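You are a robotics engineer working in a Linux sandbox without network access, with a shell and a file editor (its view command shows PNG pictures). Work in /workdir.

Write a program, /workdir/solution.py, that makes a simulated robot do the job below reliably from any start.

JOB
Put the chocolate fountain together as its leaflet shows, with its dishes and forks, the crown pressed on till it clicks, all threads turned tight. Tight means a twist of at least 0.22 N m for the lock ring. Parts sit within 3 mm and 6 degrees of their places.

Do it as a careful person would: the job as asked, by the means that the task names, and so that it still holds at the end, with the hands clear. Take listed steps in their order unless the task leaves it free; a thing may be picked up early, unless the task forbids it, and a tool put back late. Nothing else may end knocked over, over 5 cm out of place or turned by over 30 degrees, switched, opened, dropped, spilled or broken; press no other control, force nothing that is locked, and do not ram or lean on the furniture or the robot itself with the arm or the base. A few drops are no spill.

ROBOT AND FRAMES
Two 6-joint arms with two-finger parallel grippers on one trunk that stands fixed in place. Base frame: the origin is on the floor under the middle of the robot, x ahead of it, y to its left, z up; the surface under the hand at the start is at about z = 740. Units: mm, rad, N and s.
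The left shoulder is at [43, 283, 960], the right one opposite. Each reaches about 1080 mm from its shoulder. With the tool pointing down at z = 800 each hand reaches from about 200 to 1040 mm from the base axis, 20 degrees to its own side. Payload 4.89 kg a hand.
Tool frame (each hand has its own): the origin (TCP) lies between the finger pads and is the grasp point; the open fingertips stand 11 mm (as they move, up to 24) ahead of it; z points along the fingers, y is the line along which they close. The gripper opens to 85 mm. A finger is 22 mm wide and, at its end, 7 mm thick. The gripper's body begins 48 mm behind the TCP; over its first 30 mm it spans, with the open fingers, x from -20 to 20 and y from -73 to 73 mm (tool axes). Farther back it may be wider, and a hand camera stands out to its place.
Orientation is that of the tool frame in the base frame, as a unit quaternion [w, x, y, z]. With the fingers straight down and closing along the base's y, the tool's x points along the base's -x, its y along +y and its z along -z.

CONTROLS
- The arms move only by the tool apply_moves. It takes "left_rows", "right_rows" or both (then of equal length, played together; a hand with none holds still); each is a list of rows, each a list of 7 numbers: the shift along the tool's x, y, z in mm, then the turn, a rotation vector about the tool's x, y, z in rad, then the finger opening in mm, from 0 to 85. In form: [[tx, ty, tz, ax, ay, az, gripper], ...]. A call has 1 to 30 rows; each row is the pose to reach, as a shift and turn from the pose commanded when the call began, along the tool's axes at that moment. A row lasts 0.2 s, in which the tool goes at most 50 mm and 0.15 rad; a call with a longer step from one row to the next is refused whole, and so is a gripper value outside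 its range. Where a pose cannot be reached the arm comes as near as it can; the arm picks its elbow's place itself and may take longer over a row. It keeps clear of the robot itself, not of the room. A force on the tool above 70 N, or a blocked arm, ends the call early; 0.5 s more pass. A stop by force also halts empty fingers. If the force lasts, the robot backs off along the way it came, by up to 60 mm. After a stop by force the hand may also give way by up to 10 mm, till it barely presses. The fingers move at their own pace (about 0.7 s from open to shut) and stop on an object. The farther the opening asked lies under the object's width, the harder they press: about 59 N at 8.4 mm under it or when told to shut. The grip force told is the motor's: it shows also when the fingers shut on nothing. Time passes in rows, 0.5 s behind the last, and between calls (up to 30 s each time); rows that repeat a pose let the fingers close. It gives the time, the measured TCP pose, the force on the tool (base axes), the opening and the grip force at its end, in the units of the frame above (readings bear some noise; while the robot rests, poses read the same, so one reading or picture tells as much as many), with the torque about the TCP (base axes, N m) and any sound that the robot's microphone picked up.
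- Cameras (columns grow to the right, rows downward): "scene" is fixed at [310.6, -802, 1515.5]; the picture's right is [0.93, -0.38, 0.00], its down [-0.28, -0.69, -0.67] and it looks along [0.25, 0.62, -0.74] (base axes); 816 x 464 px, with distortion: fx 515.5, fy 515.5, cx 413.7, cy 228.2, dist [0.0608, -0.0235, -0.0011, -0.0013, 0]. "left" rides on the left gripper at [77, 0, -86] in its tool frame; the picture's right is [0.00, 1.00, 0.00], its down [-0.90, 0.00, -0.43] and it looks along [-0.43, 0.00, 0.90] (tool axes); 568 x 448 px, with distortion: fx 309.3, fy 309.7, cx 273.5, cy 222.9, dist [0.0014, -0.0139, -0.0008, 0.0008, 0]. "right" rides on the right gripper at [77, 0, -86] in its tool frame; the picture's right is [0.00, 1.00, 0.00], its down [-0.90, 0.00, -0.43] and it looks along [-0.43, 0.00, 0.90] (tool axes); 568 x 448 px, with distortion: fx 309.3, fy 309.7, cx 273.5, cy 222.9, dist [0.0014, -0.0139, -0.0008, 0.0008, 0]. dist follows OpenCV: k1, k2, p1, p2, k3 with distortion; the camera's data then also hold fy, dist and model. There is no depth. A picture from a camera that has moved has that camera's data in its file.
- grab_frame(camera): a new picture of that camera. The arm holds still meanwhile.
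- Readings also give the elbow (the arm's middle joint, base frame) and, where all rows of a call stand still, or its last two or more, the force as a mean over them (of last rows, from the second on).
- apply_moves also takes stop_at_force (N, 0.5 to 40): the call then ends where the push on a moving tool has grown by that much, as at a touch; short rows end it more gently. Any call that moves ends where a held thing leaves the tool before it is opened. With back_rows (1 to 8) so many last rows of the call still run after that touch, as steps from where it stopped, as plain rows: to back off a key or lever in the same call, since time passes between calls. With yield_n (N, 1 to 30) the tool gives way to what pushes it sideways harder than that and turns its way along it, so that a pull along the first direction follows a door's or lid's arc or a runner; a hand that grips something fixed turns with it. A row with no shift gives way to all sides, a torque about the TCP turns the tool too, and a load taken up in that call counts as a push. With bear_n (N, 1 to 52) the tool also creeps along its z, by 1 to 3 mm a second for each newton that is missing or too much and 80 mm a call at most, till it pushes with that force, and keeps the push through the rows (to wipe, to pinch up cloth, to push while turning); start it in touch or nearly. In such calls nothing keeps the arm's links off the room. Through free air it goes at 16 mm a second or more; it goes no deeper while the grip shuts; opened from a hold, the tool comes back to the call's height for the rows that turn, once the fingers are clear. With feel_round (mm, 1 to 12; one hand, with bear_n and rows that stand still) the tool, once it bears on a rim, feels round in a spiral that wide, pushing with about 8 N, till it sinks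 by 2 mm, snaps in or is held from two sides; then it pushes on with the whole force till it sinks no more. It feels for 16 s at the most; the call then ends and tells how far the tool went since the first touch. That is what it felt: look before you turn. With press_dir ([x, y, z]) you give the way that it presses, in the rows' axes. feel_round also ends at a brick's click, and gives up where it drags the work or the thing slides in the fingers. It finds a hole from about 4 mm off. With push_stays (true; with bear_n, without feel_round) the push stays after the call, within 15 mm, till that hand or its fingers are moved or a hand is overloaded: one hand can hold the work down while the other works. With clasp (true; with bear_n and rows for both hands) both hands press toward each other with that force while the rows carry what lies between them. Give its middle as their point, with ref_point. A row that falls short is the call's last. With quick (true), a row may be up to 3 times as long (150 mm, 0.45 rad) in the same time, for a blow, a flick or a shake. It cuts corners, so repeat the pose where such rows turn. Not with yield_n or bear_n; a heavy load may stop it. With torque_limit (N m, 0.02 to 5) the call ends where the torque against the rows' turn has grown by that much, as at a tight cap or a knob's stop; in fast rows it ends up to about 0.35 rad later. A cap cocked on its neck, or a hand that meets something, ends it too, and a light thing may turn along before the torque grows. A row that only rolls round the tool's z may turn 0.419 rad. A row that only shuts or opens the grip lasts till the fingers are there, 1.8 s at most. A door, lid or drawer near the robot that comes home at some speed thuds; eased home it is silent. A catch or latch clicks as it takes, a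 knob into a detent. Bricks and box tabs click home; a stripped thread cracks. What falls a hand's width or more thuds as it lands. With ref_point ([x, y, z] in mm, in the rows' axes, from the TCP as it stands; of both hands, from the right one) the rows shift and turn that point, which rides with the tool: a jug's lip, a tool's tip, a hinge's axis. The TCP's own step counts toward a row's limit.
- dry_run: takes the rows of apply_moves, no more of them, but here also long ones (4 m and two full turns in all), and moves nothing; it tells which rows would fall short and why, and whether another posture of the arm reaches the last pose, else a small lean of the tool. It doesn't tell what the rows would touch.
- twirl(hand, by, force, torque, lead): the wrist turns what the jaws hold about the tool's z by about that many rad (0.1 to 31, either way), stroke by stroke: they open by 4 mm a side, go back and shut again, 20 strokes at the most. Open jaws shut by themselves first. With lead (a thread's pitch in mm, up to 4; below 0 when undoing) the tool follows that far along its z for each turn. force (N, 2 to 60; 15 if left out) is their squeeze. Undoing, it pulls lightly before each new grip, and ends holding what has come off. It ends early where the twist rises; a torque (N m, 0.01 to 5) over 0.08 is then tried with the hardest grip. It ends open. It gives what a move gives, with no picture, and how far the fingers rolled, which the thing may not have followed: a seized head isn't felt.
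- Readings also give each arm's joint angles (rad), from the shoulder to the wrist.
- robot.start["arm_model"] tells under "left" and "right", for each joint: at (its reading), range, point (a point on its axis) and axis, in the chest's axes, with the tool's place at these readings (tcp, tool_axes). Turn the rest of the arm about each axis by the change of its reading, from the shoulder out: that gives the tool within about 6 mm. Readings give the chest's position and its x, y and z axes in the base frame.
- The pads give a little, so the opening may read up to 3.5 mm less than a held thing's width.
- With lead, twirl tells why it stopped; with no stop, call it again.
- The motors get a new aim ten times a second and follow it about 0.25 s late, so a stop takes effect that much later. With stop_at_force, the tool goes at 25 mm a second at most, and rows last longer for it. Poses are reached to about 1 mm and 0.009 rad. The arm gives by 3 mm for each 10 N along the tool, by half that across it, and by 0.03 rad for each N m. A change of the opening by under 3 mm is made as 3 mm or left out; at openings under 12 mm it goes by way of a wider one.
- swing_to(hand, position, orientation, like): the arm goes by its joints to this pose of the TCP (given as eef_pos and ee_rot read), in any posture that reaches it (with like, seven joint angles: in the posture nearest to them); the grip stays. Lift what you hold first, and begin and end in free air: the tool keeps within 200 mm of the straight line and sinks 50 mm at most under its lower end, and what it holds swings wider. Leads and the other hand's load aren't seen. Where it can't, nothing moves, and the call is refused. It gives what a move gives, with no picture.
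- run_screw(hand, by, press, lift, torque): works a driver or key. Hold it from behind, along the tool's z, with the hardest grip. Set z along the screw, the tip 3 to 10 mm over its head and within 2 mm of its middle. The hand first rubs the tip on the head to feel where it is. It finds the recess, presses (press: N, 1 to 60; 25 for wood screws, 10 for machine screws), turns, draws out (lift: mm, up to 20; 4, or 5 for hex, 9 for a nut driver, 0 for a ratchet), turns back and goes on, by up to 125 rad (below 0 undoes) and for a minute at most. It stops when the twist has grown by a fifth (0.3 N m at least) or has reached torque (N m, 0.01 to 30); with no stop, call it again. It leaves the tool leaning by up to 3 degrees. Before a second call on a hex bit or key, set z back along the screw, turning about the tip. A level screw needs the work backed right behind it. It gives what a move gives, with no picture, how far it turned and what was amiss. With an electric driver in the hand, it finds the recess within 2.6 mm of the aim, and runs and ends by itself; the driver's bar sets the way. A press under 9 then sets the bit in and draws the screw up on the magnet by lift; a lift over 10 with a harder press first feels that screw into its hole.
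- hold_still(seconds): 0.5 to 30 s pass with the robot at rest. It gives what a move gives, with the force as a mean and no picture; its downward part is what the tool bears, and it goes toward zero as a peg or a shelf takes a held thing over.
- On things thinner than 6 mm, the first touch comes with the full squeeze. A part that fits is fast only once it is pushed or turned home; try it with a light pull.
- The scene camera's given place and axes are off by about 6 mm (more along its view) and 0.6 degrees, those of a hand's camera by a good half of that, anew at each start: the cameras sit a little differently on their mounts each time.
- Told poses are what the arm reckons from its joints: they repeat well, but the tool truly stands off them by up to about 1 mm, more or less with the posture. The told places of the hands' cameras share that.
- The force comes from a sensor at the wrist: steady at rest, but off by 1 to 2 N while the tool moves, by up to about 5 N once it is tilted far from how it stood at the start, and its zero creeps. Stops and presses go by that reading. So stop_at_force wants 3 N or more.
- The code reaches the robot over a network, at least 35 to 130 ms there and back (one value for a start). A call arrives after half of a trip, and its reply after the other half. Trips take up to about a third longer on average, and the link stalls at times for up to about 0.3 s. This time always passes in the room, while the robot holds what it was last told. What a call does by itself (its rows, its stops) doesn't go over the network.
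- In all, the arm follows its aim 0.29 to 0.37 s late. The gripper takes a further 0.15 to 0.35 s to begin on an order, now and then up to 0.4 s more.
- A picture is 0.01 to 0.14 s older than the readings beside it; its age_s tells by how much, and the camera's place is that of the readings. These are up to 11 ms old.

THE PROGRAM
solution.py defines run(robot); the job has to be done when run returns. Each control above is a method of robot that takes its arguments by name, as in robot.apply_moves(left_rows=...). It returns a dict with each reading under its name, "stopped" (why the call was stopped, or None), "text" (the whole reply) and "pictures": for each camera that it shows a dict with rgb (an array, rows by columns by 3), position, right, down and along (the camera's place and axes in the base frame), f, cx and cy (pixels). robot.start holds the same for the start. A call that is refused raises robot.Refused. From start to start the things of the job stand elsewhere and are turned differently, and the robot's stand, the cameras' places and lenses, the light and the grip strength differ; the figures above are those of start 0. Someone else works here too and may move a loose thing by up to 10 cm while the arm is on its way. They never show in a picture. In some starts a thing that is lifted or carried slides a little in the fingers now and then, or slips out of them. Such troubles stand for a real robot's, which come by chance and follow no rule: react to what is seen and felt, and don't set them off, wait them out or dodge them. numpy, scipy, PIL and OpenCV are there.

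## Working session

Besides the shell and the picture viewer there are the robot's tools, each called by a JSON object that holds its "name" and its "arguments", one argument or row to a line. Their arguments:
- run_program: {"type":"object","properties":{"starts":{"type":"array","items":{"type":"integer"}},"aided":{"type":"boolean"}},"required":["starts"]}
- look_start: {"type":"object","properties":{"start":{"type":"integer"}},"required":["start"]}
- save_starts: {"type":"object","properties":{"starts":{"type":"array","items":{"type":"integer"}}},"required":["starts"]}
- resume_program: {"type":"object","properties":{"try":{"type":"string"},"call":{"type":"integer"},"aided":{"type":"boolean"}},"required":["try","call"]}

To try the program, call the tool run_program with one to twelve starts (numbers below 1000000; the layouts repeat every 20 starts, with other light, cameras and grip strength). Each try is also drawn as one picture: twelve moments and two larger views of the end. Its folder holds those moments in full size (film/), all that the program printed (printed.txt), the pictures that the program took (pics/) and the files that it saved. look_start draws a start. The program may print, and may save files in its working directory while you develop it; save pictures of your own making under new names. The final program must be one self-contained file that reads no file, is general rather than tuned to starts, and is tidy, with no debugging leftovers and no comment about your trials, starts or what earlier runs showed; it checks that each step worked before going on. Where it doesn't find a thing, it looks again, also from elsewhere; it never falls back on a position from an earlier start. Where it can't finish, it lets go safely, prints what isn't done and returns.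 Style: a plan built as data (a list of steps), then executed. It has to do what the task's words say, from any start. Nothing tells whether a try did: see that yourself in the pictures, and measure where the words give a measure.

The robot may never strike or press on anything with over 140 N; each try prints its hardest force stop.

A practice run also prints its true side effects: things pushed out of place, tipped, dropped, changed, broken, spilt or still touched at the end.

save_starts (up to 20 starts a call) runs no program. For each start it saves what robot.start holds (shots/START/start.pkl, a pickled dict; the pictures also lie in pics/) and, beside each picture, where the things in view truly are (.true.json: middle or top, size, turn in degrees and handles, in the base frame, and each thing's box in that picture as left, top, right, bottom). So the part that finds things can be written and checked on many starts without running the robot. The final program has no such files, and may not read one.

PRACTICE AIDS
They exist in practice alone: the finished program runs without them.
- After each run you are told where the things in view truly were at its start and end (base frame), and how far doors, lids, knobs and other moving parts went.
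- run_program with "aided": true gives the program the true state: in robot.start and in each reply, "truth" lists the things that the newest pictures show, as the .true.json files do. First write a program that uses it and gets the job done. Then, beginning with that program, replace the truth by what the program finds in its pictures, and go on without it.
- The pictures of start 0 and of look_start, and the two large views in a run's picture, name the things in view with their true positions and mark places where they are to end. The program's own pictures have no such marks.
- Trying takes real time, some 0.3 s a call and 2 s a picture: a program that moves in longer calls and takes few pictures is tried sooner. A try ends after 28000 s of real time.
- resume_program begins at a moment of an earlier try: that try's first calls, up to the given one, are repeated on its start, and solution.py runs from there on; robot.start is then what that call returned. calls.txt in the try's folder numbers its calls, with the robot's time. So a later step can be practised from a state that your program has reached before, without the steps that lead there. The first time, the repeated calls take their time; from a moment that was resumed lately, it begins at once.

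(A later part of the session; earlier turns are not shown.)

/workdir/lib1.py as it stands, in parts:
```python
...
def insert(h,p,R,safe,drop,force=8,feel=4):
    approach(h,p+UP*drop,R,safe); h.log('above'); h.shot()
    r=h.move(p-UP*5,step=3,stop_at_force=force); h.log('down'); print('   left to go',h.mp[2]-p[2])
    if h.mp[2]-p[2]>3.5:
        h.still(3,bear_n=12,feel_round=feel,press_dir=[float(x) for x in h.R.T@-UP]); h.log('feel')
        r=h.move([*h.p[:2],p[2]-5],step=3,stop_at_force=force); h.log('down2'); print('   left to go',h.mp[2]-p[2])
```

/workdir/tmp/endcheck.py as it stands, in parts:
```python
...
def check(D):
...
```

{"name": "run_program", "arguments": {
  "starts": [460,461,462,463,464,465,466,467,468,469]
}}

```text
start 460: the program ran to its end; ended at 879 s after 290 calls; force stops 0; side effects: none; picture: runs/062_start460/film.png
truly, at the start (base frame, mm): fountain base middle [692.0, -38.0, 794.0], turned -91.0 degrees; dip dish middle [480.0, -485.0, 757.0], turned 146.0 degrees; dip dish middle [726.0, -498.0, 757.0], turned -70.0 degrees; steel basin middle [527.0, 193.0, 756.0], turned 168.0 degrees; plastic auger middle [839.0, -20.0, 797.0], turned -87.0 degrees; steel tower middle [925.0, 140.0, 806.0], turned -6.0 degrees; large tier middle [771.0, 222.0, 757.0], turned -125.0 degrees; medium tier middle [817.0, -230.0, 756.0], turned -99.0 degrees; small tier middle [794.0, -342.0, 755.0], turned -80.0 degrees; dipping fork middle [543.0, -260.0, 746.0], turned 162.0 degrees; dipping fork middle [618.0, -311.0, 746.0], turned -165.0 degrees; dipping fork middle [679.0, -242.0, 746.0], turned 180.0 degrees; dipping fork middle [721.0, -263.0, 746.0], turned -176.0 degrees; lock ring middle [414.0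, -137.0, 747.0], turned -124.0 degrees; fountain crown middle [841.0, -463.0, 752.0], turned 30.0 degrees; candle cup middle [578.0, 333.0, 753.0], turned 0.0 degrees
truly, at the end (base frame, mm): fountain base middle [692.0, -38.0, 794.0], turned -91.0 degrees; dip dish middle [626.0, 48.0, 773.0], turned 131.0 degrees; dip dish middle [621.0, -119.0, 773.0], turned -25.0 degrees; steel basin middle [691.0, -38.0, 818.0], turned 150.0 degrees; plastic auger middle [692.0, -38.0, 891.0], turned -89.0 degrees; steel tower middle [692.0, -38.0, 885.0], turned -2.0 degrees; large tier middle [693.0, -38.0, 858.0], turned -125.0 degrees; medium tier middle [692.0, -37.0, 889.0], turned -99.0 degrees; small tier middle [692.0, -38.0, 918.0], turned -81.0 degrees; dipping fork middle [732.0, 55.0, 834.0], turned -35.0 degrees; dipping fork middle [774.0, 55.0, 834.0], turned -32.0 degrees; dipping fork middle [727.0, -133.0, 834.0], turned 28.0 degrees; dipping fork middle [769.0, -134.0, 834.0], turned 18.0 degrees; lock ring middle [692.0, -38.0, 812.0], turned -138.0 degrees; fountain crown middle [692.0, -38.0, 953.0], turned -30.0 degrees
done: find the base and the parts
done: dish 1 into its well
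done: dish 2 into its well
done: basin over the boss
done: lock ring onto the boss
done: lock ring turned tight
  the auger slipped out of the fingers
done: auger onto the drive pin
done: tower over the auger
done: large tier onto the tower
done: medium tier onto the tower
done: small tier onto the tower
  the crown slipped out of the fingers
done: crown onto the tower
done: crown pressed till it clicks
done: fork 1 into its holder
done: fork 2 into its holder
done: fork 3 into its holder
done: fork 4 into its holder
done: all looked over
done: hands clear

start 461: the program ran to its end; ended at 842 s after 267 calls; force stops 0; side effects: none; picture: runs/062_start461/film.png
truly, at the start (base frame, mm): fountain base middle [614.0, -16.0, 794.0], turned 170.0 degrees; dip dish middle [525.0, -447.0, 757.0], turned 37.0 degrees; dip dish middle [707.0, -503.0, 757.0], turned -37.0 degrees; steel basin middle [734.0, 208.0, 756.0], turned -84.0 degrees; plastic auger middle [902.0, 19.0, 797.0], turned -97.0 degrees; steel tower middle [809.0, -2.0, 806.0], turned 76.0 degrees; large tier middle [929.0, 214.0, 757.0], turned 120.0 degrees; medium tier middle [850.0, -212.0, 756.0], turned -99.0 degrees; small tier middle [1007.0, -446.0, 755.0], turned -85.0 degrees; dipping fork middle [588.0, -242.0, 746.0], turned 151.0 degrees; dipping fork middle [687.0, -262.0, 746.0], turned -174.0 degrees; dipping fork middle [725.0, -234.0, 746.0], turned -174.0 degrees; dipping fork middle [764.0, -259.0, 746.0], turned -173.0 degrees; lock ring middle [798.0, -469.0, 747.0], turned -113.0 degrees; fountain crown middle [683.0, -379.0, 752.0], turned 76.0 degrees; candle cup middle [628.0, 333.0, 753.0], turned 0.0 degrees
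truly, at the end (base frame, mm): fountain base middle [614.0, -16.0, 794.0], turned 170.0 degrees; dip dish middle [543.0, 65.0, 773.0], turned 7.0 degrees; dip dish middle [708.0, 37.0, 773.0], turned -7.0 degrees; steel basin middle [614.0, -15.0, 818.0], turned -81.0 degrees; plastic auger middle [613.0, -16.0, 891.0], turned -97.0 degrees; steel tower middle [614.0, -16.0, 885.0], turned 76.0 degrees; large tier middle [614.0, -16.0, 858.0], turned 90.0 degrees; medium tier middle [614.0, -16.0, 889.0], turned -99.0 degrees; small tier middle [614.0, -15.0, 918.0], turned -84.0 degrees; dipping fork middle [692.0, -111.0, 834.0], turned 30.0 degrees; dipping fork middle [507.0, -78.0, 834.0], turned -10.0 degrees; dipping fork middle [514.0, -37.0, 834.0], turned -56.0 degrees; dipping fork middle [699.0, -70.0, 834.0], turned 80.0 degrees; lock ring middle [614.0, -16.0, 812.0], turned -120.0 degrees; fountain crown middle [614.0, -16.0, 953.0], turned 76.0 degrees
done: find the base and the parts
done: dish 1 into its well
done: dish 2 into its well
done: basin over the boss
done: lock ring onto the boss
done: lock ring turned tight
done: auger onto the drive pin
done: tower over the auger
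done: large tier onto the tower
done: medium tier onto the tower
done: small tier onto the tower
done: crown onto the tower
done: crown pressed till it clicks
done: fork 1 into its holder
done: fork 2 into its holder
done: fork 3 into its holder
done: fork 4 into its holder
done: all looked over
done: hands clear

start 462: the program ran to its end; ended at 776 s after 259 calls; force stops 0; side effects: none; picture: runs/062_start462/film.png
truly, at the start (base frame, mm): fountain base middle [662.0, -92.0, 794.0], turned -179.0 degrees; dip dish middle [418.0, -312.0, 757.0], turned 161.0 degrees; dip dish middle [617.0, -576.0, 757.0], turned 40.0 degrees; steel basin middle [654.0, 155.0, 756.0], turned -81.0 degrees; plastic auger middle [809.0, 143.0, 797.0], turned -118.0 degrees; steel tower middle [784.0, 64.0, 806.0], turned -78.0 degrees; large tier middle [954.0, 102.0, 757.0], turned -87.0 degrees; medium tier middle [802.0, -291.0, 756.0], turned -78.0 degrees; small tier middle [886.0, -513.0, 755.0], turned 174.0 degrees; dipping fork middle [494.0, -280.0, 746.0], turned 170.0 degrees; dipping fork middle [571.0, -343.0, 746.0], turned -178.0 degrees; dipping fork middle [629.0, -284.0, 746.0], turned -171.0 degrees; dipping fork middle [683.0, -306.0, 746.0], turned 179.0 degrees; lock ring middle [710.0, -444.0, 747.0], turned 117.0 degrees; fountain crown middle [736.0, -570.0, 752.0], turned 22.0 degrees; short red candle middle [646.0, 316.0, 771.0], turned -90.0 degrees
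truly, at the end (base frame, mm): fountain base middle [662.0, -92.0, 794.0], turned -179.0 degrees; dip dish middle [578.0, -25.0, 773.0], turned 132.0 degrees; dip dish middle [744.0, -22.0, 773.0], turned 100.0 degrees; steel basin middle [662.0, -91.0, 818.0], turned -54.0 degrees; plastic auger middle [662.0, -91.0, 891.0], turned -118.0 degrees; steel tower middle [663.0, -92.0, 885.0], turned -78.0 degrees; large tier middle [663.0, -91.0, 858.0], turned -88.0 degrees; medium tier middle [663.0, -92.0, 889.0], turned -78.0 degrees; small tier middle [663.0, -91.0, 918.0], turned 175.0 degrees; dipping fork middle [757.0, -128.0, 834.0], turned -101.0 degrees; dipping fork middle [757.0, -170.0, 834.0], turned 30.0 degrees; dipping fork middle [569.0, -131.0, 834.0], turned -22.0 degrees; dipping fork middle [569.0, -173.0, 834.0], turned -18.0 degrees; lock ring middle [662.0, -92.0, 812.0], turned 66.0 degrees; fountain crown middle [663.0, -92.0, 953.0], turned 20.0 degrees
done: find the base and the parts
done: dish 1 into its well
done: dish 2 into its well
done: basin over the boss
done: lock ring onto the boss
done: lock ring turned tight
done: auger onto the drive pin
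done: tower over the auger
done: large tier onto the tower
done: medium tier onto the tower
done: small tier onto the tower
done: crown onto the tower
done: crown pressed till it clicks
done: fork 1 into its holder
done: fork 2 into its holder
done: fork 3 into its holder
done: fork 4 into its holder
done: all looked over
done: hands clear

start 463: the program ran to its end; ended at 828 s after 271 calls; force stops 0; side effects: none; picture: runs/062_start463/film.png
truly, at the start (base frame, mm): fountain base middle [662.0, -27.0, 794.0], turned 2.0 degrees; dip dish middle [583.0, -481.0, 757.0], turned 47.0 degrees; dip dish middle [758.0, -403.0, 757.0], turned -176.0 degrees; steel basin middle [586.0, 196.0, 756.0], turned -66.0 degrees; plastic auger middle [891.0, 101.0, 797.0], turned -85.0 degrees; steel tower middle [857.0, -36.0, 806.0], turned -149.0 degrees; large tier middle [884.0, 229.0, 757.0], turned 171.0 degrees; medium tier middle [869.0, -181.0, 756.0], turned -90.0 degrees; small tier middle [855.0, -342.0, 755.0], turned -173.0 degrees; dipping fork middle [619.0, -285.0, 746.0], turned -180.0 degrees; dipping fork middle [684.0, -278.0, 746.0], turned -173.0 degrees; dipping fork middle [728.0, -252.0, 746.0], turned -178.0 degrees; dipping fork middle [777.0, -251.0, 746.0], turned 173.0 degrees; lock ring middle [501.0, -232.0, 747.0], turned 170.0 degrees; fountain crown middle [896.0, -452.0, 752.0], turned -154.0 degrees; candle cup middle [628.0, 333.0, 753.0], turned 0.0 degrees
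truly, at the end (base frame, mm): fountain base middle [662.0, -27.0, 794.0], turned 2.0 degrees; dip dish middle [747.0, -92.0, 773.0], turned 3.0 degrees; dip dish middle [582.0, -97.0, 773.0], turned -132.0 degrees; steel basin middle [662.0, -26.0, 818.0], turned -60.0 degrees; plastic auger middle [662.0, -26.0, 891.0], turned -85.0 degrees; steel tower middle [662.0, -26.0, 885.0], turned -149.0 degrees; large tier middle [661.0, -26.0, 858.0], turned 137.0 degrees; medium tier middle [662.0, -26.0, 889.0], turned -90.0 degrees; small tier middle [662.0, -26.0, 918.0], turned -173.0 degrees; dipping fork middle [565.0, 50.0, 834.0], turned -1.0 degrees; dipping fork middle [566.0, 8.0, 834.0], turned 36.0 degrees; dipping fork middle [754.0, 14.0, 834.0], turned 120.0 degrees; dipping fork middle [753.0, 57.0, 834.0], turned -53.0 degrees; lock ring middle [662.0, -27.0, 812.0], turned -178.0 degrees; fountain crown middle [662.0, -26.0, 953.0], turned -154.0 degrees
done: find the base and the parts
done: dish 1 into its well
done: dish 2 into its well
done: basin over the boss
done: lock ring onto the boss
done: lock ring turned tight
done: auger onto the drive pin
done: tower over the auger
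done: large tier onto the tower
done: medium tier onto the tower
done: small tier onto the tower
done: crown onto the tower
done: crown pressed till it clicks
done: fork 1 into its holder
done: fork 2 into its holder
done: fork 3 into its holder
done: fork 4 into its holder
done: all looked over
done: hands clear

start 464: the program ran to its end; ended at 772 s after 264 calls; force stops 0; side effects: none; picture: runs/062_start464/film.png
truly, at the start (base frame, mm): fountain base middle [594.0, 63.0, 794.0], turned -177.0 degrees; dip dish middle [473.0, -414.0, 757.0], turned 176.0 degrees; dip dish middle [759.0, -300.0, 757.0], turned -96.0 degrees; steel basin middle [534.0, 308.0, 756.0], turned -5.0 degrees; plastic auger middle [802.0, 170.0, 797.0], turned -85.0 degrees; steel tower middle [880.0, 262.0, 806.0], turned -176.0 degrees; large tier middle [767.0, 319.0, 757.0], turned -107.0 degrees; medium tier middle [759.0, -188.0, 756.0], turned -76.0 degrees; small tier middle [608.0, -320.0, 755.0], turned -165.0 degrees; dipping fork middle [523.0, -127.0, 746.0], turned 173.0 degrees; dipping fork middle [574.0, -177.0, 746.0], turned 172.0 degrees; dipping fork middle [629.0, -177.0, 746.0], turned 175.0 degrees; dipping fork middle [673.0, -184.0, 746.0], turned -178.0 degrees; lock ring middle [805.0, -376.0, 747.0], turned -1.0 degrees; fountain crown middle [951.0, -291.0, 752.0], turned -168.0 degrees; short red candle middle [596.0, 466.0, 771.0], turned -90.0 degrees
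truly, at the end (base frame, mm): fountain base middle [594.0, 63.0, 794.0], turned -177.0 degrees; dip dish middle [507.0, 126.0, 773.0], turned 161.0 degrees; steel basin middle [593.0, 64.0, 818.0], turned 6.0 degrees; steel tower middle [593.0, 63.0, 885.0], turned 169.0 degrees; large tier middle [594.0, 62.0, 858.0], turned -106.0 degrees; medium tier middle [593.0, 62.0, 889.0], turned -76.0 degrees; small tier middle [593.0, 63.0, 918.0], turned -164.0 degrees; dipping fork middle [689.0, 30.0, 834.0], turned -114.0 degrees; dipping fork middle [691.0, -12.0, 834.0], turned 36.0 degrees; dipping fork middle [501.0, 20.0, 834.0], turned -21.0 degrees; dipping fork middle [503.0, -22.0, 834.0], turned 0.0 degrees; lock ring middle [594.0, 63.0, 812.0], turned -13.0 degrees; fountain crown middle [593.0, 63.0, 953.0], turned -168.0 degrees
done: find the base and the parts
done: dish 1 into its well
done: dish 2 into its well
done: basin over the boss
done: lock ring onto the boss
done: lock ring turned tight
done: auger onto the drive pin
done: tower over the auger
done: large tier onto the tower
done: medium tier onto the tower
done: small tier onto the tower
done: crown onto the tower
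done: crown pressed till it clicks
done: fork 1 into its holder
done: fork 2 into its holder
done: fork 3 into its holder
done: fork 4 into its holder
done: all looked over
done: hands clear

start 465: the program ran to its end; ended at 800 s after 276 calls; force stops 0; side effects: none; picture: runs/062_start465/film.png
truly, at the start (base frame, mm): fountain base middle [538.0, 107.0, 794.0], turned -3.0 degrees; dip dish middle [378.0, -95.0, 757.0], turned -126.0 degrees; dip dish middle [740.0, -406.0, 757.0], turned 141.0 degrees; steel basin middle [732.0, 342.0, 756.0], turned -172.0 degrees; plastic auger middle [816.0, 166.0, 797.0], turned -69.0 degrees; steel tower middle [728.0, 92.0, 806.0], turned 65.0 degrees; large tier middle [959.0, 310.0, 757.0], turned -114.0 degrees; medium tier middle [812.0, -24.0, 756.0], turned -104.0 degrees; small tier middle [817.0, -152.0, 755.0], turned -129.0 degrees; dipping fork middle [485.0, -151.0, 746.0], turned 143.0 degrees; dipping fork middle [612.0, -185.0, 746.0], turned -162.0 degrees; dipping fork middle [681.0, -129.0, 746.0], turned -173.0 degrees; dipping fork middle [733.0, -173.0, 746.0], turned -176.0 degrees; lock ring middle [1008.0, -327.0, 747.0], turned -178.0 degrees; fountain crown middle [527.0, -364.0, 752.0], turned -138.0 degrees; candle cup middle [578.0, 433.0, 753.0], turned 0.0 degrees
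truly, at the end (base frame, mm): fountain base middle [538.0, 107.0, 794.0], turned -3.0 degrees; dip dish middle [451.0, 43.0, 773.0], turned -127.0 degrees; dip dish middle [617.0, 34.0, 773.0], turned 129.0 degrees; steel basin middle [537.0, 106.0, 818.0], turned -166.0 degrees; steel tower middle [538.0, 107.0, 885.0], turned 64.0 degrees; large tier middle [538.0, 107.0, 858.0], turned -111.0 degrees; medium tier middle [538.0, 107.0, 889.0], turned -74.0 degrees; small tier middle [537.0, 107.0, 918.0], turned -128.0 degrees; dipping fork middle [634.0, 140.0, 834.0], turned 127.0 degrees; dipping fork middle [448.0, 191.0, 834.0], turned 46.0 degrees; dipping fork middle [636.0, 182.0, 834.0], turned -40.0 degrees; dipping fork middle [446.0, 149.0, 834.0], turned 63.0 degrees; lock ring middle [538.0, 107.0, 812.0], turned -170.0 degrees; fountain crown middle [538.0, 107.0, 953.0], turned -144.0 degrees
done: find the base and the parts
done: dish 1 into its well
done: dish 2 into its well
done: basin over the boss
done: lock ring onto the boss
done: lock ring turned tight
done: auger onto the drive pin
done: tower over the auger
  the large tier slipped out of the fingers
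done: large tier onto the tower
done: medium tier onto the tower
done: small tier onto the tower
done: crown onto the tower
done: crown pressed till it clicks
done: fork 1 into its holder
done: fork 2 into its holder
done: fork 3 into its holder
done: fork 4 into its holder
done: all looked over
done: hands clear

start 466: the program ran to its end; ended at 911 s after 316 calls; force stops 0; side effects: none; picture: runs/062_start466/film.png
truly, at the start (base frame, mm): fountain base middle [645.0, -91.0, 794.0], turned -91.0 degrees; dip dish middle [381.0, -376.0, 757.0], turned 56.0 degrees; dip dish middle [376.0, -199.0, 757.0], turned 176.0 degrees; steel basin middle [419.0, 62.0, 756.0], turned 63.0 degrees; plastic auger middle [813.0, 93.0, 797.0], turned -103.0 degrees; steel tower middle [742.0, 98.0, 806.0], turned 88.0 degrees; large tier middle [861.0, 209.0, 757.0], turned -101.0 degrees; medium tier middle [759.0, -378.0, 756.0], turned 27.0 degrees; small tier middle [877.0, -534.0, 755.0], turned -82.0 degrees; dipping fork middle [464.0, -225.0, 746.0], turned -158.0 degrees; dipping fork middle [530.0, -345.0, 746.0], turned 172.0 degrees; dipping fork middle [603.0, -339.0, 746.0], turned -150.0 degrees; dipping fork middle [669.0, -300.0, 746.0], turned -175.0 degrees; lock ring middle [529.0, -569.0, 747.0], turned 94.0 degrees; fountain crown middle [662.0, -502.0, 752.0], turned 67.0 degrees; short red candle middle [596.0, 316.0, 771.0], turned -90.0 degrees
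truly, at the end (base frame, mm): fountain base middle [645.0, -91.0, 794.0], turned -91.0 degrees; dip dish middle [575.0, -174.0, 773.0], turned 101.0 degrees; dip dish middle [578.0, -7.0, 773.0], turned 131.0 degrees; steel basin middle [645.0, -92.0, 818.0], turned 30.0 degrees; plastic auger middle [645.0, -91.0, 891.0], turned -103.0 degrees; steel tower middle [645.0, -91.0, 885.0], turned 73.0 degrees; large tier middle [645.0, -91.0, 858.0], turned -132.0 degrees; medium tier middle [645.0, -91.0, 889.0], turned 26.0 degrees; small tier middle [645.0, -91.0, 918.0], turned -83.0 degrees; dipping fork middle [727.0, 1.0, 834.0], turned -24.0 degrees; dipping fork middle [685.0, 2.0, 834.0], turned -24.0 degrees; dipping fork middle [723.0, -187.0, 834.0], turned 29.0 degrees; dipping fork middle [681.0, -186.0, 834.0], turned 34.0 degrees; lock ring middle [645.0, -91.0, 812.0], turned 148.0 degrees; fountain crown middle [645.0, -91.0, 953.0], turned 67.0 degrees
done: find the base and the parts
done: dish 1 into its well
done: dish 2 into its well
  the basin is not where it was
done: basin over the boss
done: lock ring onto the boss
done: lock ring turned tight
done: auger onto the drive pin
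done: tower over the auger
done: large tier onto the tower
  the medium tier slipped out of the fingers
done: medium tier onto the tower
done: small tier onto the tower
done: crown onto the tower
done: crown pressed till it clicks
done: fork 1 into its holder
done: fork 2 into its holder
  the fork does not go onto its seat
done: fork 3 into its holder
done: fork 4 into its holder
done: all looked over
done: hands clear

start 467: the program ran to its end; ended at 810 s after 277 calls; force stops 0; side effects: none; picture: runs/062_start467/film.png
truly, at the start (base frame, mm): fountain base middle [723.0, -35.0, 794.0], turned -93.0 degrees; dip dish middle [692.0, -452.0, 757.0], turned -11.0 degrees; dip dish middle [543.0, -184.0, 757.0], turned 56.0 degrees; steel basin middle [638.0, 198.0, 756.0], turned 14.0 degrees; plastic auger middle [897.0, 105.0, 797.0], turned -64.0 degrees; steel tower middle [1078.0, 97.0, 806.0], turned -23.0 degrees; large tier middle [841.0, 217.0, 757.0], turned -71.0 degrees; medium tier middle [910.0, -456.0, 756.0], turned -69.0 degrees; small tier middle [874.0, -327.0, 755.0], turned -166.0 degrees; dipping fork middle [628.0, -255.0, 746.0], turned 180.0 degrees; dipping fork middle [673.0, -292.0, 746.0], turned -173.0 degrees; dipping fork middle [735.0, -281.0, 746.0], turned -176.0 degrees; dipping fork middle [791.0, -249.0, 746.0], turned 179.0 degrees; lock ring middle [795.0, -515.0, 747.0], turned 103.0 degrees; fountain crown middle [565.0, -439.0, 752.0], turned -58.0 degrees; short red candle middle [696.0, 366.0, 771.0], turned -90.0 degrees
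truly, at the end (base frame, mm): fountain base middle [723.0, -35.0, 794.0], turned -93.0 degrees; dip dish middle [660.0, 51.0, 773.0], turned -41.0 degrees; dip dish middle [652.0, -115.0, 773.0], turned 71.0 degrees; steel basin middle [724.0, -35.0, 818.0], turned 0.0 degrees; plastic auger middle [724.0, -35.0, 891.0], turned -63.0 degrees; steel tower middle [724.0, -35.0, 885.0], turned -23.0 degrees; large tier middle [724.0, -35.0, 858.0], turned -72.0 degrees; medium tier middle [724.0, -35.0, 889.0], turned -69.0 degrees; small tier middle [724.0, -35.0, 918.0], turned -166.0 degrees; dipping fork middle [798.0, -133.0, 834.0], turned 29.0 degrees; dipping fork middle [808.0, 56.0, 834.0], turned -25.0 degrees; dipping fork middle [766.0, 58.0, 834.0], turned -28.0 degrees; dipping fork middle [757.0, -131.0, 834.0], turned 27.0 degrees; lock ring middle [723.0, -35.0, 812.0], turned 98.0 degrees; fountain crown middle [724.0, -35.0, 953.0], turned -57.0 degrees
done: find the base and the parts
done: dish 1 into its well
  the dish is not where it was
done: dish 2 into its well
done: basin over the boss
done: lock ring onto the boss
done: lock ring turned tight
done: auger onto the drive pin
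done: tower over the auger
done: large tier onto the tower
done: medium tier onto the tower
done: small tier onto the tower
done: crown onto the tower
done: crown pressed till it clicks
done: fork 1 into its holder
done: fork 2 into its holder
done: fork 3 into its holder
done: fork 4 into its holder
done: all looked over
done: hands clear

start 468: the program ran to its end; ended at 800 s after 266 calls; force stops 0; side effects: none; picture: runs/062_start468/film.png
truly, at the start (base frame, mm): fountain base middle [733.0, -80.0, 794.0], turned -90.0 degrees; dip dish middle [686.0, -442.0, 757.0], turned 59.0 degrees; dip dish middle [630.0, -564.0, 757.0], turned -98.0 degrees; steel basin middle [661.0, 156.0, 756.0], turned -73.0 degrees; plastic auger middle [823.0, 75.0, 797.0], turned -54.0 degrees; steel tower middle [890.0, -72.0, 806.0], turned 176.0 degrees; large tier middle [957.0, 169.0, 757.0], turned 10.0 degrees; medium tier middle [874.0, -279.0, 756.0], turned -86.0 degrees; small tier middle [807.0, -438.0, 755.0], turned -99.0 degrees; dipping fork middle [595.0, -309.0, 746.0], turned -172.0 degrees; dipping fork middle [650.0, -286.0, 746.0], turned -178.0 degrees; dipping fork middle [697.0, -282.0, 746.0], turned -170.0 degrees; dipping fork middle [765.0, -298.0, 746.0], turned 156.0 degrees; lock ring middle [527.0, -285.0, 747.0], turned -9.0 degrees; fountain crown middle [903.0, -539.0, 752.0], turned 157.0 degrees; candle cup middle [628.0, 283.0, 753.0], turned 0.0 degrees
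truly, at the end (base frame, mm): fountain base middle [733.0, -80.0, 794.0], turned -91.0 degrees; dip dish middle [662.0, -161.0, 773.0], turned 102.0 degrees; dip dish middle [666.0, 4.0, 773.0], turned -99.0 degrees; steel basin middle [732.0, -80.0, 818.0], turned -106.0 degrees; plastic auger middle [732.0, -80.0, 891.0], turned -55.0 degrees; steel tower middle [733.0, -80.0, 885.0], turned 176.0 degrees; large tier middle [733.0, -80.0, 858.0], turned 9.0 degrees; medium tier middle [733.0, -80.0, 889.0], turned -85.0 degrees; small tier middle [732.0, -80.0, 918.0], turned -98.0 degrees; dipping fork middle [814.0, 13.0, 834.0], turned -23.0 degrees; dipping fork middle [773.0, 14.0, 834.0], turned -29.0 degrees; dipping fork middle [811.0, -176.0, 834.0], turned 24.0 degrees; dipping fork middle [768.0, -175.0, 834.0], turned 34.0 degrees; lock ring middle [733.0, -80.0, 812.0], turned -7.0 degrees; fountain crown middle [733.0, -80.0, 954.0], turned 157.0 degrees
done: find the base and the parts
done: dish 1 into its well
done: dish 2 into its well
done: basin over the boss
done: lock ring onto the boss
done: lock ring turned tight
done: auger onto the drive pin
done: tower over the auger
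done: large tier onto the tower
  the medium tier is not where it was
done: medium tier onto the tower
done: small tier onto the tower
done: crown onto the tower
done: crown pressed till it clicks
done: fork 1 into its holder
done: fork 2 into its holder
done: fork 3 into its holder
done: fork 4 into its holder
done: all looked over
done: hands clear

start 469: the program ran to its end; ended at 768 s after 260 calls; force stops 0; side effects: none; picture: runs/062_start469/film.png
truly, at the start (base frame, mm): fountain base middle [546.0, -140.0, 794.0], turned -86.0 degrees; dip dish middle [510.0, -556.0, 757.0], turned 120.0 degrees; dip dish middle [767.0, -589.0, 757.0], turned -46.0 degrees; steel basin middle [413.0, 99.0, 756.0], turned 170.0 degrees; plastic auger middle [731.0, -128.0, 797.0], turned -117.0 degrees; steel tower middle [669.0, 72.0, 806.0], turned 19.0 degrees; large tier middle [784.0, 131.0, 757.0], turned -106.0 degrees; medium tier middle [707.0, -339.0, 756.0], turned -92.0 degrees; small tier middle [724.0, -448.0, 755.0], turned -80.0 degrees; dipping fork middle [388.0, -353.0, 746.0], turned 158.0 degrees; dipping fork middle [494.0, -372.0, 746.0], turned -161.0 degrees; dipping fork middle [578.0, -354.0, 746.0], turned 172.0 degrees; dipping fork middle [634.0, -359.0, 746.0], turned -178.0 degrees; lock ring middle [615.0, -488.0, 747.0], turned 34.0 degrees; fountain crown middle [638.0, -609.0, 752.0], turned 58.0 degrees; short red candle middle [546.0, 266.0, 771.0], turned -90.0 degrees
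truly, at the end (base frame, mm): fountain base middle [546.0, -140.0, 794.0], turned -86.0 degrees; dip dish middle [473.0, -61.0, 773.0], turned 120.0 degrees; dip dish middle [483.0, -227.0, 773.0], turned 29.0 degrees; steel basin middle [547.0, -140.0, 818.0], turned -157.0 degrees; plastic auger middle [546.0, -139.0, 891.0], turned -117.0 degrees; steel tower middle [547.0, -140.0, 885.0], turned 18.0 degrees; large tier middle [547.0, -140.0, 858.0], turned -121.0 degrees; medium tier middle [547.0, -139.0, 889.0], turned -93.0 degrees; small tier middle [546.0, -140.0, 918.0], turned -81.0 degrees; dipping fork middle [590.0, -231.0, 834.0], turned 37.0 degrees; dipping fork middle [578.0, -43.0, 834.0], turned -27.0 degrees; dipping fork middle [632.0, -228.0, 834.0], turned 36.0 degrees; dipping fork middle [620.0, -40.0, 834.0], turned -30.0 degrees; fountain crown middle [547.0, -140.0, 953.0], turned 58.0 degrees
done: find the base and the parts
done: dish 1 into its well
done: dish 2 into its well
done: basin over the boss
done: lock ring onto the boss
done: lock ring turned tight
done: auger onto the drive pin
done: tower over the auger
done: large tier onto the tower
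done: medium tier onto the tower
done: small tier onto the tower
done: crown onto the tower
done: crown pressed till it clicks
done: fork 1 into its holder
done: fork 2 into its holder
done: fork 3 into its holder
done: fork 4 into its holder
done: all looked over
done: hands clear
```

```bash
cd /workdir && cat > tmp/ec62.py <<'E'
import sys; sys.path.insert(0,'tmp')
from endcheck import check
check({
460:((692,-38),-91,[(626,48),(621,-119)],[(732,55),(774,55),(727,-133),(769,-134)]),
461:((614,-16),170,[(543,65),(708,37)],[(692,-111),(507,-78),(514,-37),(699,-70)]),
462:((662,-92),-179,[(578,-25),(744,-22)],[(757,-128),(757,-170),(569,-131),(569,-173)]),
463:((662,-27),2,[(747,-92),(582,-97)],[(565,50),(566,8),(754,14),(753,57)]),
464:((594,63),-177,[(507,126)],[(689,30),(691,-12),(501,20),(503,-22)]),
465:((538,107),-3,[(451,43),(617,34)],[(634,140),(448,191),(636,182),(446,149)]),
466:((645,-91),-91,[(575,-174),(578,-7)],[(727,1),(685,2),(723,-187),(681,-186)]),
467:((723,-35),-93,[(660,51),(652,-115)],[(798,-133),(808,56),(766,58),(757,-131)]),
468:((733,-80),-90.5,[(662,-161),(666,4)],[(814,13),(773,14),(811,-176),(768,-175)]),
469:((546,-140),-86,[(473,-61),(483,-227)],[(590,-231),(578,-43),(632,-228),(620,-40)])})
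E
python3 tmp/ec62.py; ls runs/062_start464 runs/062_start464/film; ls runs/062_start464/pics | tail -12; for s in 460 461 462 463 464 465 466 467 468 469; do echo == $s; grep -n -i -E "click|thud|crack|twist|torque_limit" runs/062_start$s/calls.txt | cut -c1-260 | tail -8; done
```

```text
460 dishes [1.2 0.7] forks [0.4 1.2 0.5 0.5]
461 dishes [1.1 0.5] forks [0.8 0.9 0.9 1.1]
462 dishes [0.1 0.5] forks [0.7 0.6 0.6 0.5]
463 dishes [0.5 1.1] forks [0.4 0.8 0.7 1. ]
464 dishes [1.1] forks [0.8 0.9 1.1 1.2]
465 dishes [0.7 0.8] forks [0.3 0.7 0.2 0.7]
466 dishes [1.2 0.1] forks [1.1 0.8 1.1 0.8]
467 dishes [1.2 1.1] forks [0.6 1.1 1.1 0.6]
468 dishes [1.6 0.3] forks [0.8 0.8 0.7 1.4]
469 dishes [0.9 0.6] forks [0.3 0.8 0.5 1. ]
runs/062_start464:
calls.txt
film
film.png
pics
printed.txt
solution.py

runs/062_start464/film:
00_0s.png
01_37s.png
02_59s.png
03_122s.png
04_157s.png
05_186s.png
06_236s.png
07_341s.png
08_424s.png
09_537s.png
10_636s.png
11_772s.png
283_right.json
283_right.png
286_right.json
286_right.png
291_right.json
291_right.png
296_right.json
296_right.png
298_right.json
298_right.png
300_right.json
300_right.png
== 460
== 461
== 462
== 463
== 464
== 465
== 466
== 467
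== 468
== 469
```

View /workdir/runs/062_start464/film.png

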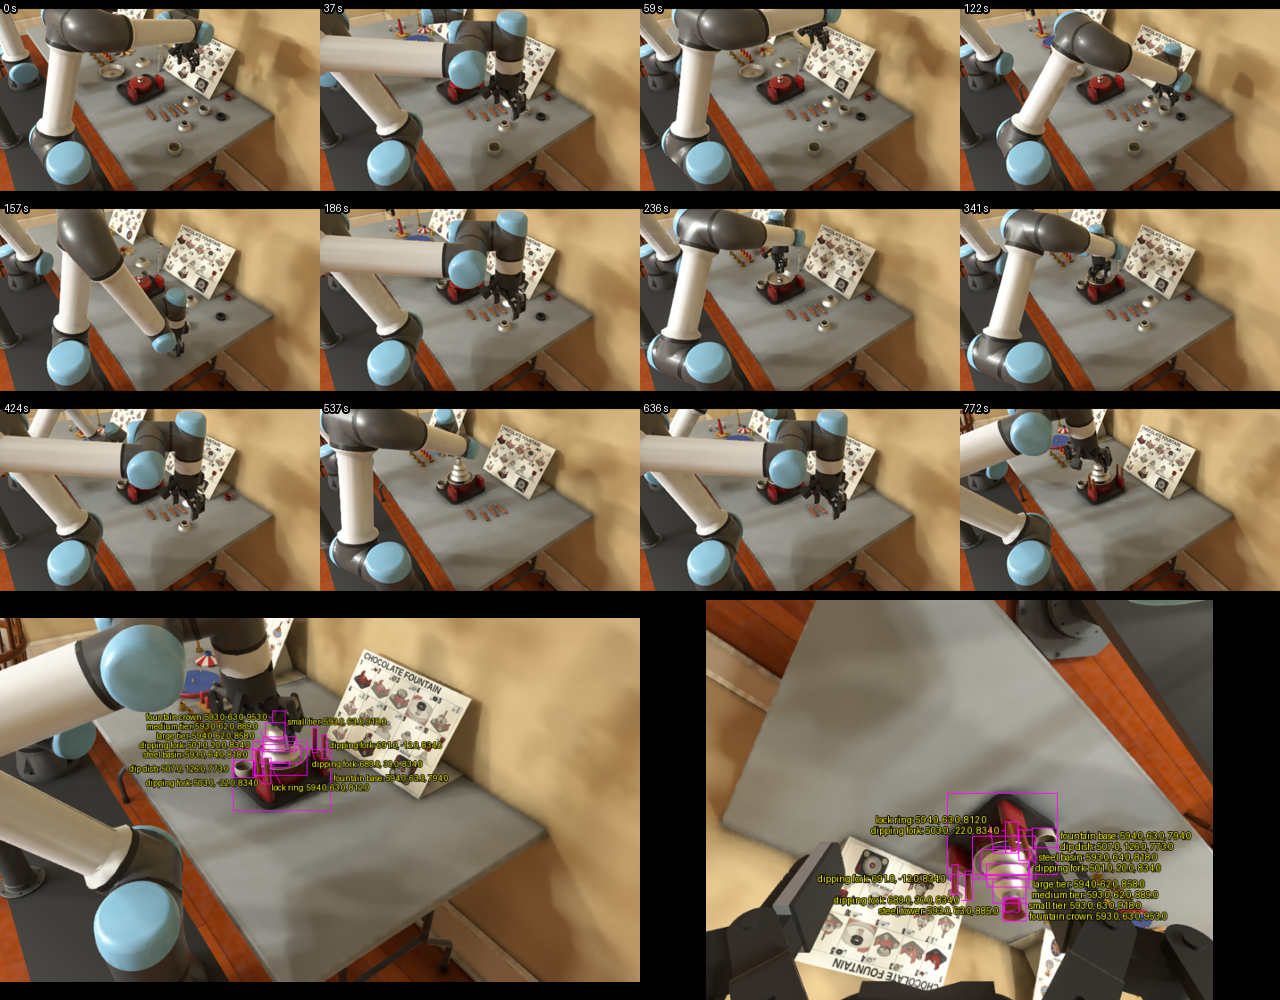

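```bash
cd /workdir && head -30 runs/062_start464/calls.txt | cut -c1-200; echo; grep -n -E "twirl|bear|torque" runs/062_start464/calls.txt | cut -c1-200 | head -40; cat mont.py; for s in 464 465 469; do echo == $s; ls runs/062_start$s/pics/*.png | xargs -n1 basename | tr '\n' ' '; echo; done; sed -n '/^PLAN/,/^]/p' solution.py
```

```text
1 3.1 s apply_moves
2 4.8 s apply_moves
3 4.8 s grab_frame
4 7.5 s apply_moves
5 7.6 s grab_frame
6 10.3 s apply_moves
7 10.3 s grab_frame
8 12.9 s apply_moves
9 12.9 s grab_frame
10 31.0 s apply_moves
11 31.1 s grab_frame
12 33.1 s apply_moves
13 33.1 s grab_frame
14 36.9 s apply_moves
15 36.9 s grab_frame
16 43.4 s apply_moves
17 43.5 s grab_frame
18 52.0 s apply_moves
19 53.3 s apply_moves
20 53.4 s grab_frame
21 55.9 s apply_moves
22 55.9 s grab_frame
23 58.8 s apply_moves
24 58.8 s grab_frame
25 61.4 s apply_moves
26 61.4 s grab_frame
27 76.3 s apply_moves
28 76.4 s grab_frame
29 78.3 s apply_moves
30 78.4 s grab_frame

100:100 317.8 s twirl
101:101 340.5 s twirl
import sys
from PIL import Image, ImageDraw
def mont(files,out,cols=3,scale=1.0,rot=False,crop=None):
    ims=[Image.open(f).convert('RGB') for f in files]
    if crop: ims=[i.crop(crop) for i in ims]
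    if rot: ims=[i.rotate(180) for i in ims]
    ims=[i.resize((int(i.width*scale),int(i.height*scale)),Image.LANCZOS) for i in ims]
    w=max(i.width for i in ims);h=max(i.height for i in ims)
    W=Image.new('RGB',(w*cols,h*((len(ims)+cols-1)//cols)))
    for k,i in enumerate(ims):
        ImageDraw.Draw(i).text((3,3),files[k].split('/')[-1],fill=(255,255,0))
        W.paste(i,((k%cols)*w,(k//cols)*h))
    W.save(out)
if __name__=='__main__':
    mont(sys.argv[5:],sys.argv[1],int(sys.argv[2]),float(sys.argv[3]),sys.argv[4]=='r')
== 464
000_left.png 000_right.png 000_scene.png 003_left.png 006_left.png 008_left.png 011_left.png 014_left.png 016_left.png 019_left.png 022_left.png 026_right.png 028_right.png 031_right.png 033_right.png 036_right.png 038_right.png 041_right.png 044_right.png 047_right.png 050_right.png 055_right.png 062_right.png 064_right.png 068_right.png 073_right.png 079_right.png 084_left.png 087_left.png 092_left.png 094_left.png 100_left.png 104_right.png 107_right.png 112_right.png 117_right.png 119_right.png 128_right.png 131_left.png 134_left.png 139_left.png 144_left.png 146_left.png 150_left.png 154_left.png 161_left.png 163_left.png 166_left.png 171_left.png 177_left.png 181_right.png 184_right.png 188_right.png 194_right.png 196_right.png 199_right.png 203_right.png 209_right.png 211_right.png 214_right.png 219_right.png 224_right.png 226_right.png 235_right.png 238_right.png 243_right.png 249_right.png 252_left.png 255_left.png 259_left.png 265_left.png 268_right.png 271_right.png 276_right.png 281_right.png 283_right.png 286_right.png 291_right.png 296_right.png 298_right.png 300_right.png 
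== 465
000_left.png 000_right.png 000_scene.png 003_left.png 006_left.png 008_left.png 011_left.png 014_left.png 016_left.png 019_left.png 022_left.png 026_right.png 028_right.png 031_right.png 033_right.png 036_right.png 038_right.png 041_right.png 044_right.png 047_right.png 050_right.png 055_right.png 061_right.png 064_right.png 067_right.png 072_right.png 078_right.png 082_left.png 085_left.png 090_left.png 092_left.png 098_left.png 102_right.png 105_right.png 110_right.png 116_right.png 118_right.png 126_right.png 129_left.png 133_left.png 137_left.png 142_left.png 145_left.png 148_left.png 152_left.png 159_left.png 161_left.png 164_left.png 171_left.png 173_left.png 175_left.png 178_left.png 183_left.png 189_left.png 192_left.png 195_left.png 199_left.png 204_left.png 208_right.png 211_right.png 215_right.png 221_right.png 223_right.png 226_right.png 230_right.png 236_right.png 238_right.png 245_right.png 249_right.png 253_right.png 258_right.png 261_right.png 264_right.png 269_right.png 274_right.png 278_right.png 281_right.png 285_right.png 290_right.png 293_right.png 296_right.png 301_right.png 306_right.png 309_right.png 312_left.png 
== 469
000_left.png 000_right.png 000_scene.png 003_left.png 006_left.png 008_left.png 011_left.png 014_left.png 016_left.png 019_left.png 022_left.png 026_right.png 028_right.png 031_right.png 033_right.png 036_right.png 038_right.png 041_right.png 044_right.png 047_right.png 050_right.png 055_right.png 062_right.png 064_right.png 068_right.png 073_right.png 079_right.png 081_right.png 085_right.png 089_right.png 092_right.png 097_right.png 100_right.png 103_right.png 108_right.png 113_right.png 116_right.png 124_right.png 126_right.png 129_right.png 134_right.png 139_right.png 141_right.png 144_right.png 149_right.png 156_right.png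 159_left.png 162_left.png 167_left.png 173_left.png 177_right.png 180_right.png 184_right.png 190_right.png 192_right.png 195_right.png 199_right.png 205_right.png 207_right.png 210_right.png 215_right.png 220_right.png 222_right.png 230_right.png 233_right.png 237_right.png 243_right.png 245_right.png 248_right.png 252_right.png 258_right.png 260_right.png 263_right.png 268_right.png 274_right.png 277_right.png 280_right.png 286_right.png 291_right.png 293_right.png 295_right.png 
PLAN = [
    ('find the base and the parts', Job.survey),
    *((f'dish {n} into its well', Job.assemble, Seat(DISH, (*well, 16), entry=75))
      for n, well in enumerate(WELLS, 1)),
    ('basin over the boss', Job.assemble, Seat(BASIN, (0, 0, 62), entry=46)),
    ('lock ring onto the boss', Job.assemble, RING_SEAT),
    ('lock ring turned tight', Job.tighten, RING_SEAT, 0.32),
    ('auger onto the drive pin', Job.assemble, Seat(AUGER, (0, 0, 94), entry=14)),
    ('tower over the auger', Job.assemble, Seat(TOWER, (0, 0, 79), entry=129)),
    ('large tier onto the tower', Job.assemble, Seat(LARGE_TIER, (0, 0, 101), entry=110)),
    ('medium tier onto the tower', Job.assemble, Seat(MEDIUM_TIER, (0, 0, 133), entry=78)),
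    ('small tier onto the tower', Job.assemble, Seat(SMALL_TIER, (0, 0, 163), entry=48)),
    ('crown onto the tower', Job.assemble, CROWN_SEAT),
    ('crown pressed till it clicks', Job.press, CROWN_SEAT),
    *((f'fork {n} into its holder', Job.assemble, Seat(FORK, (*hole, 28), entry=56))
      for n, hole in enumerate(HOLES, 1)),
    ('all looked over', Job.look_over),
    ('hands clear', Job.withdraw),
]
```

```bash
cd /workdir && R=runs/062_start; python3 mont.py tmp/m62.png 3 0.9 r ${R}464/pics/298_right.png ${R}464/pics/300_right.png ${R}464/pics/144_left.png ${R}465/pics/142_left.png ${R}469/pics/124_right.png ${R}469/pics/139_right.png; for s in 460 461 462 463 464 465 466 467 468 469; do cmp ${R}$s/solution.py solution.py; done; sed -n '/def tighten/,/def look_over/p' solution.py
```

```text
    def tighten(self, attempt, seat, torque):
        """Turns the lock ring down its thread till the twist reaches torque."""
        ring = self.fitted[seat]
        height = UP * (ring.pose.p[2] - self.place_of(seat)[2])
        arm = self.over(self.place_of(seat) + height + UP * 5, 66.0, 60)
        goal = Pose(self.place_of(seat) + height + UP * (4 + fingertip(RING.width)), arm.aim.R)
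        arm.retreat = goal + UP * 60
        arm.glide(goal + UP * 30)
        arm.creep(goal)
        for _ in range(5):
            reply = self.robot.twirl(hand=arm.side, by=25, force=15, torque=torque, lead=2)
            arm.follow(reply, None)
            if 'rose to the torque' in reply['text']:
                break
        tight = 'rose to the torque' in reply['text']
        ring.pose = Pose(self.place_of(seat))
        arm.back_out(arm.aim + UP * 60)
        view = arm.look()
        self.sight_fountain(view, swivel=0.75)
        if not (tight and self.check(seat, [view])):
            raise Setback('the lock ring is not tight')

    def press(self, attempt, seat):
        """Presses the crown down by its rim till it clicks."""
        arm = self.over(self.place_of(seat) + UP * CROWN.height, 34.0, 40)
        goal = Pose(self.place_of(seat) + UP * (CROWN.height + fingertip(34)), arm.aim.R)
        arm.retreat = goal + UP * 40
        arm.glide(goal + UP * 15)
        arm.creep(goal - UP * 3, 5)
        for force in (25, 40, 52):
            if not self.clicked:
                arm.bear_down(force)
        arm.set_fingers(CROWN.width + 12)
        arm.back_out(arm.retreat)
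        if not self.clicked:
            raise Setback('the crown has not clicked')

    def look_over(self, attempt):
```

View /workdir/tmp/m62.png

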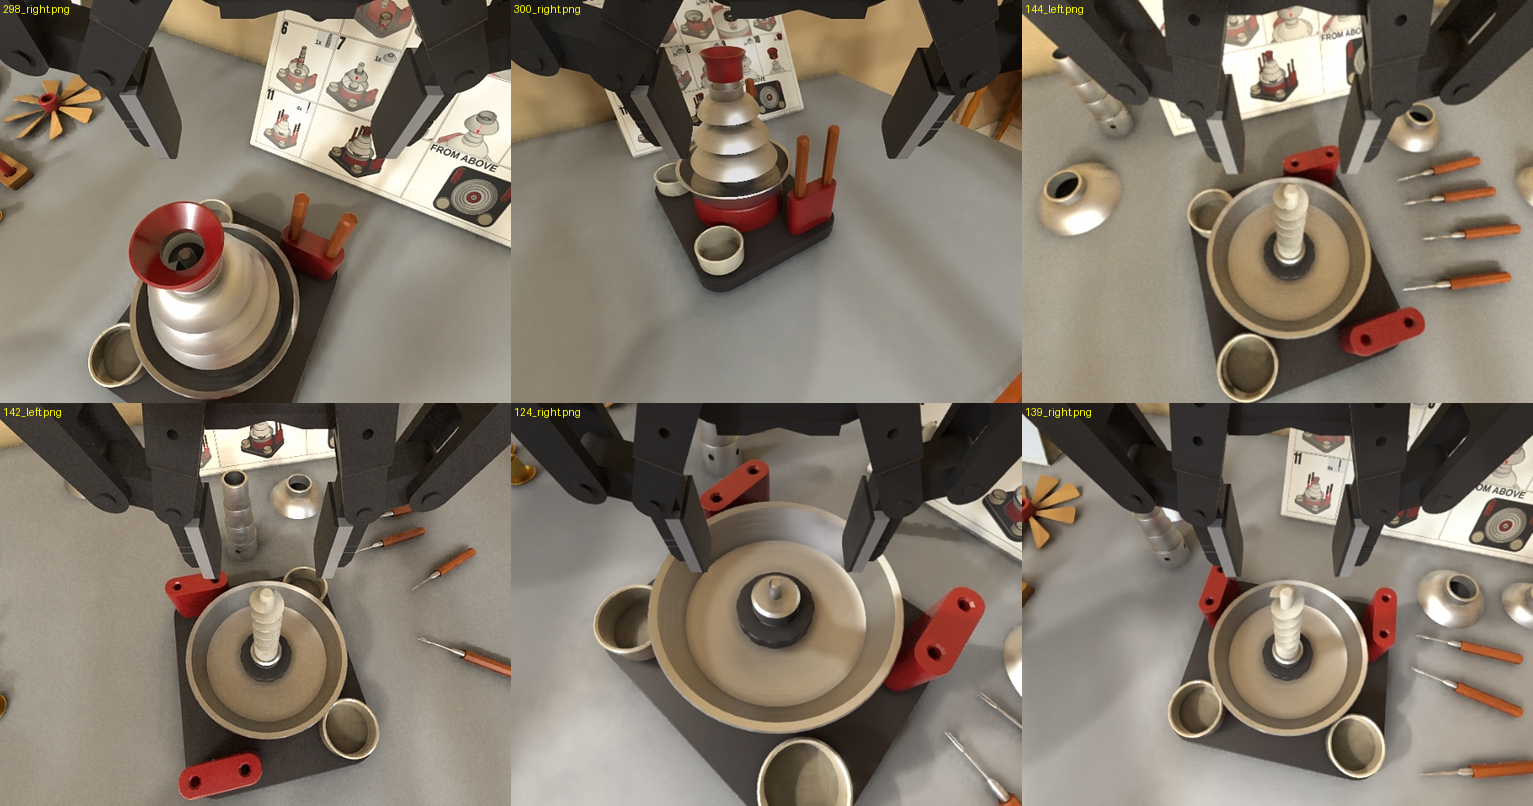

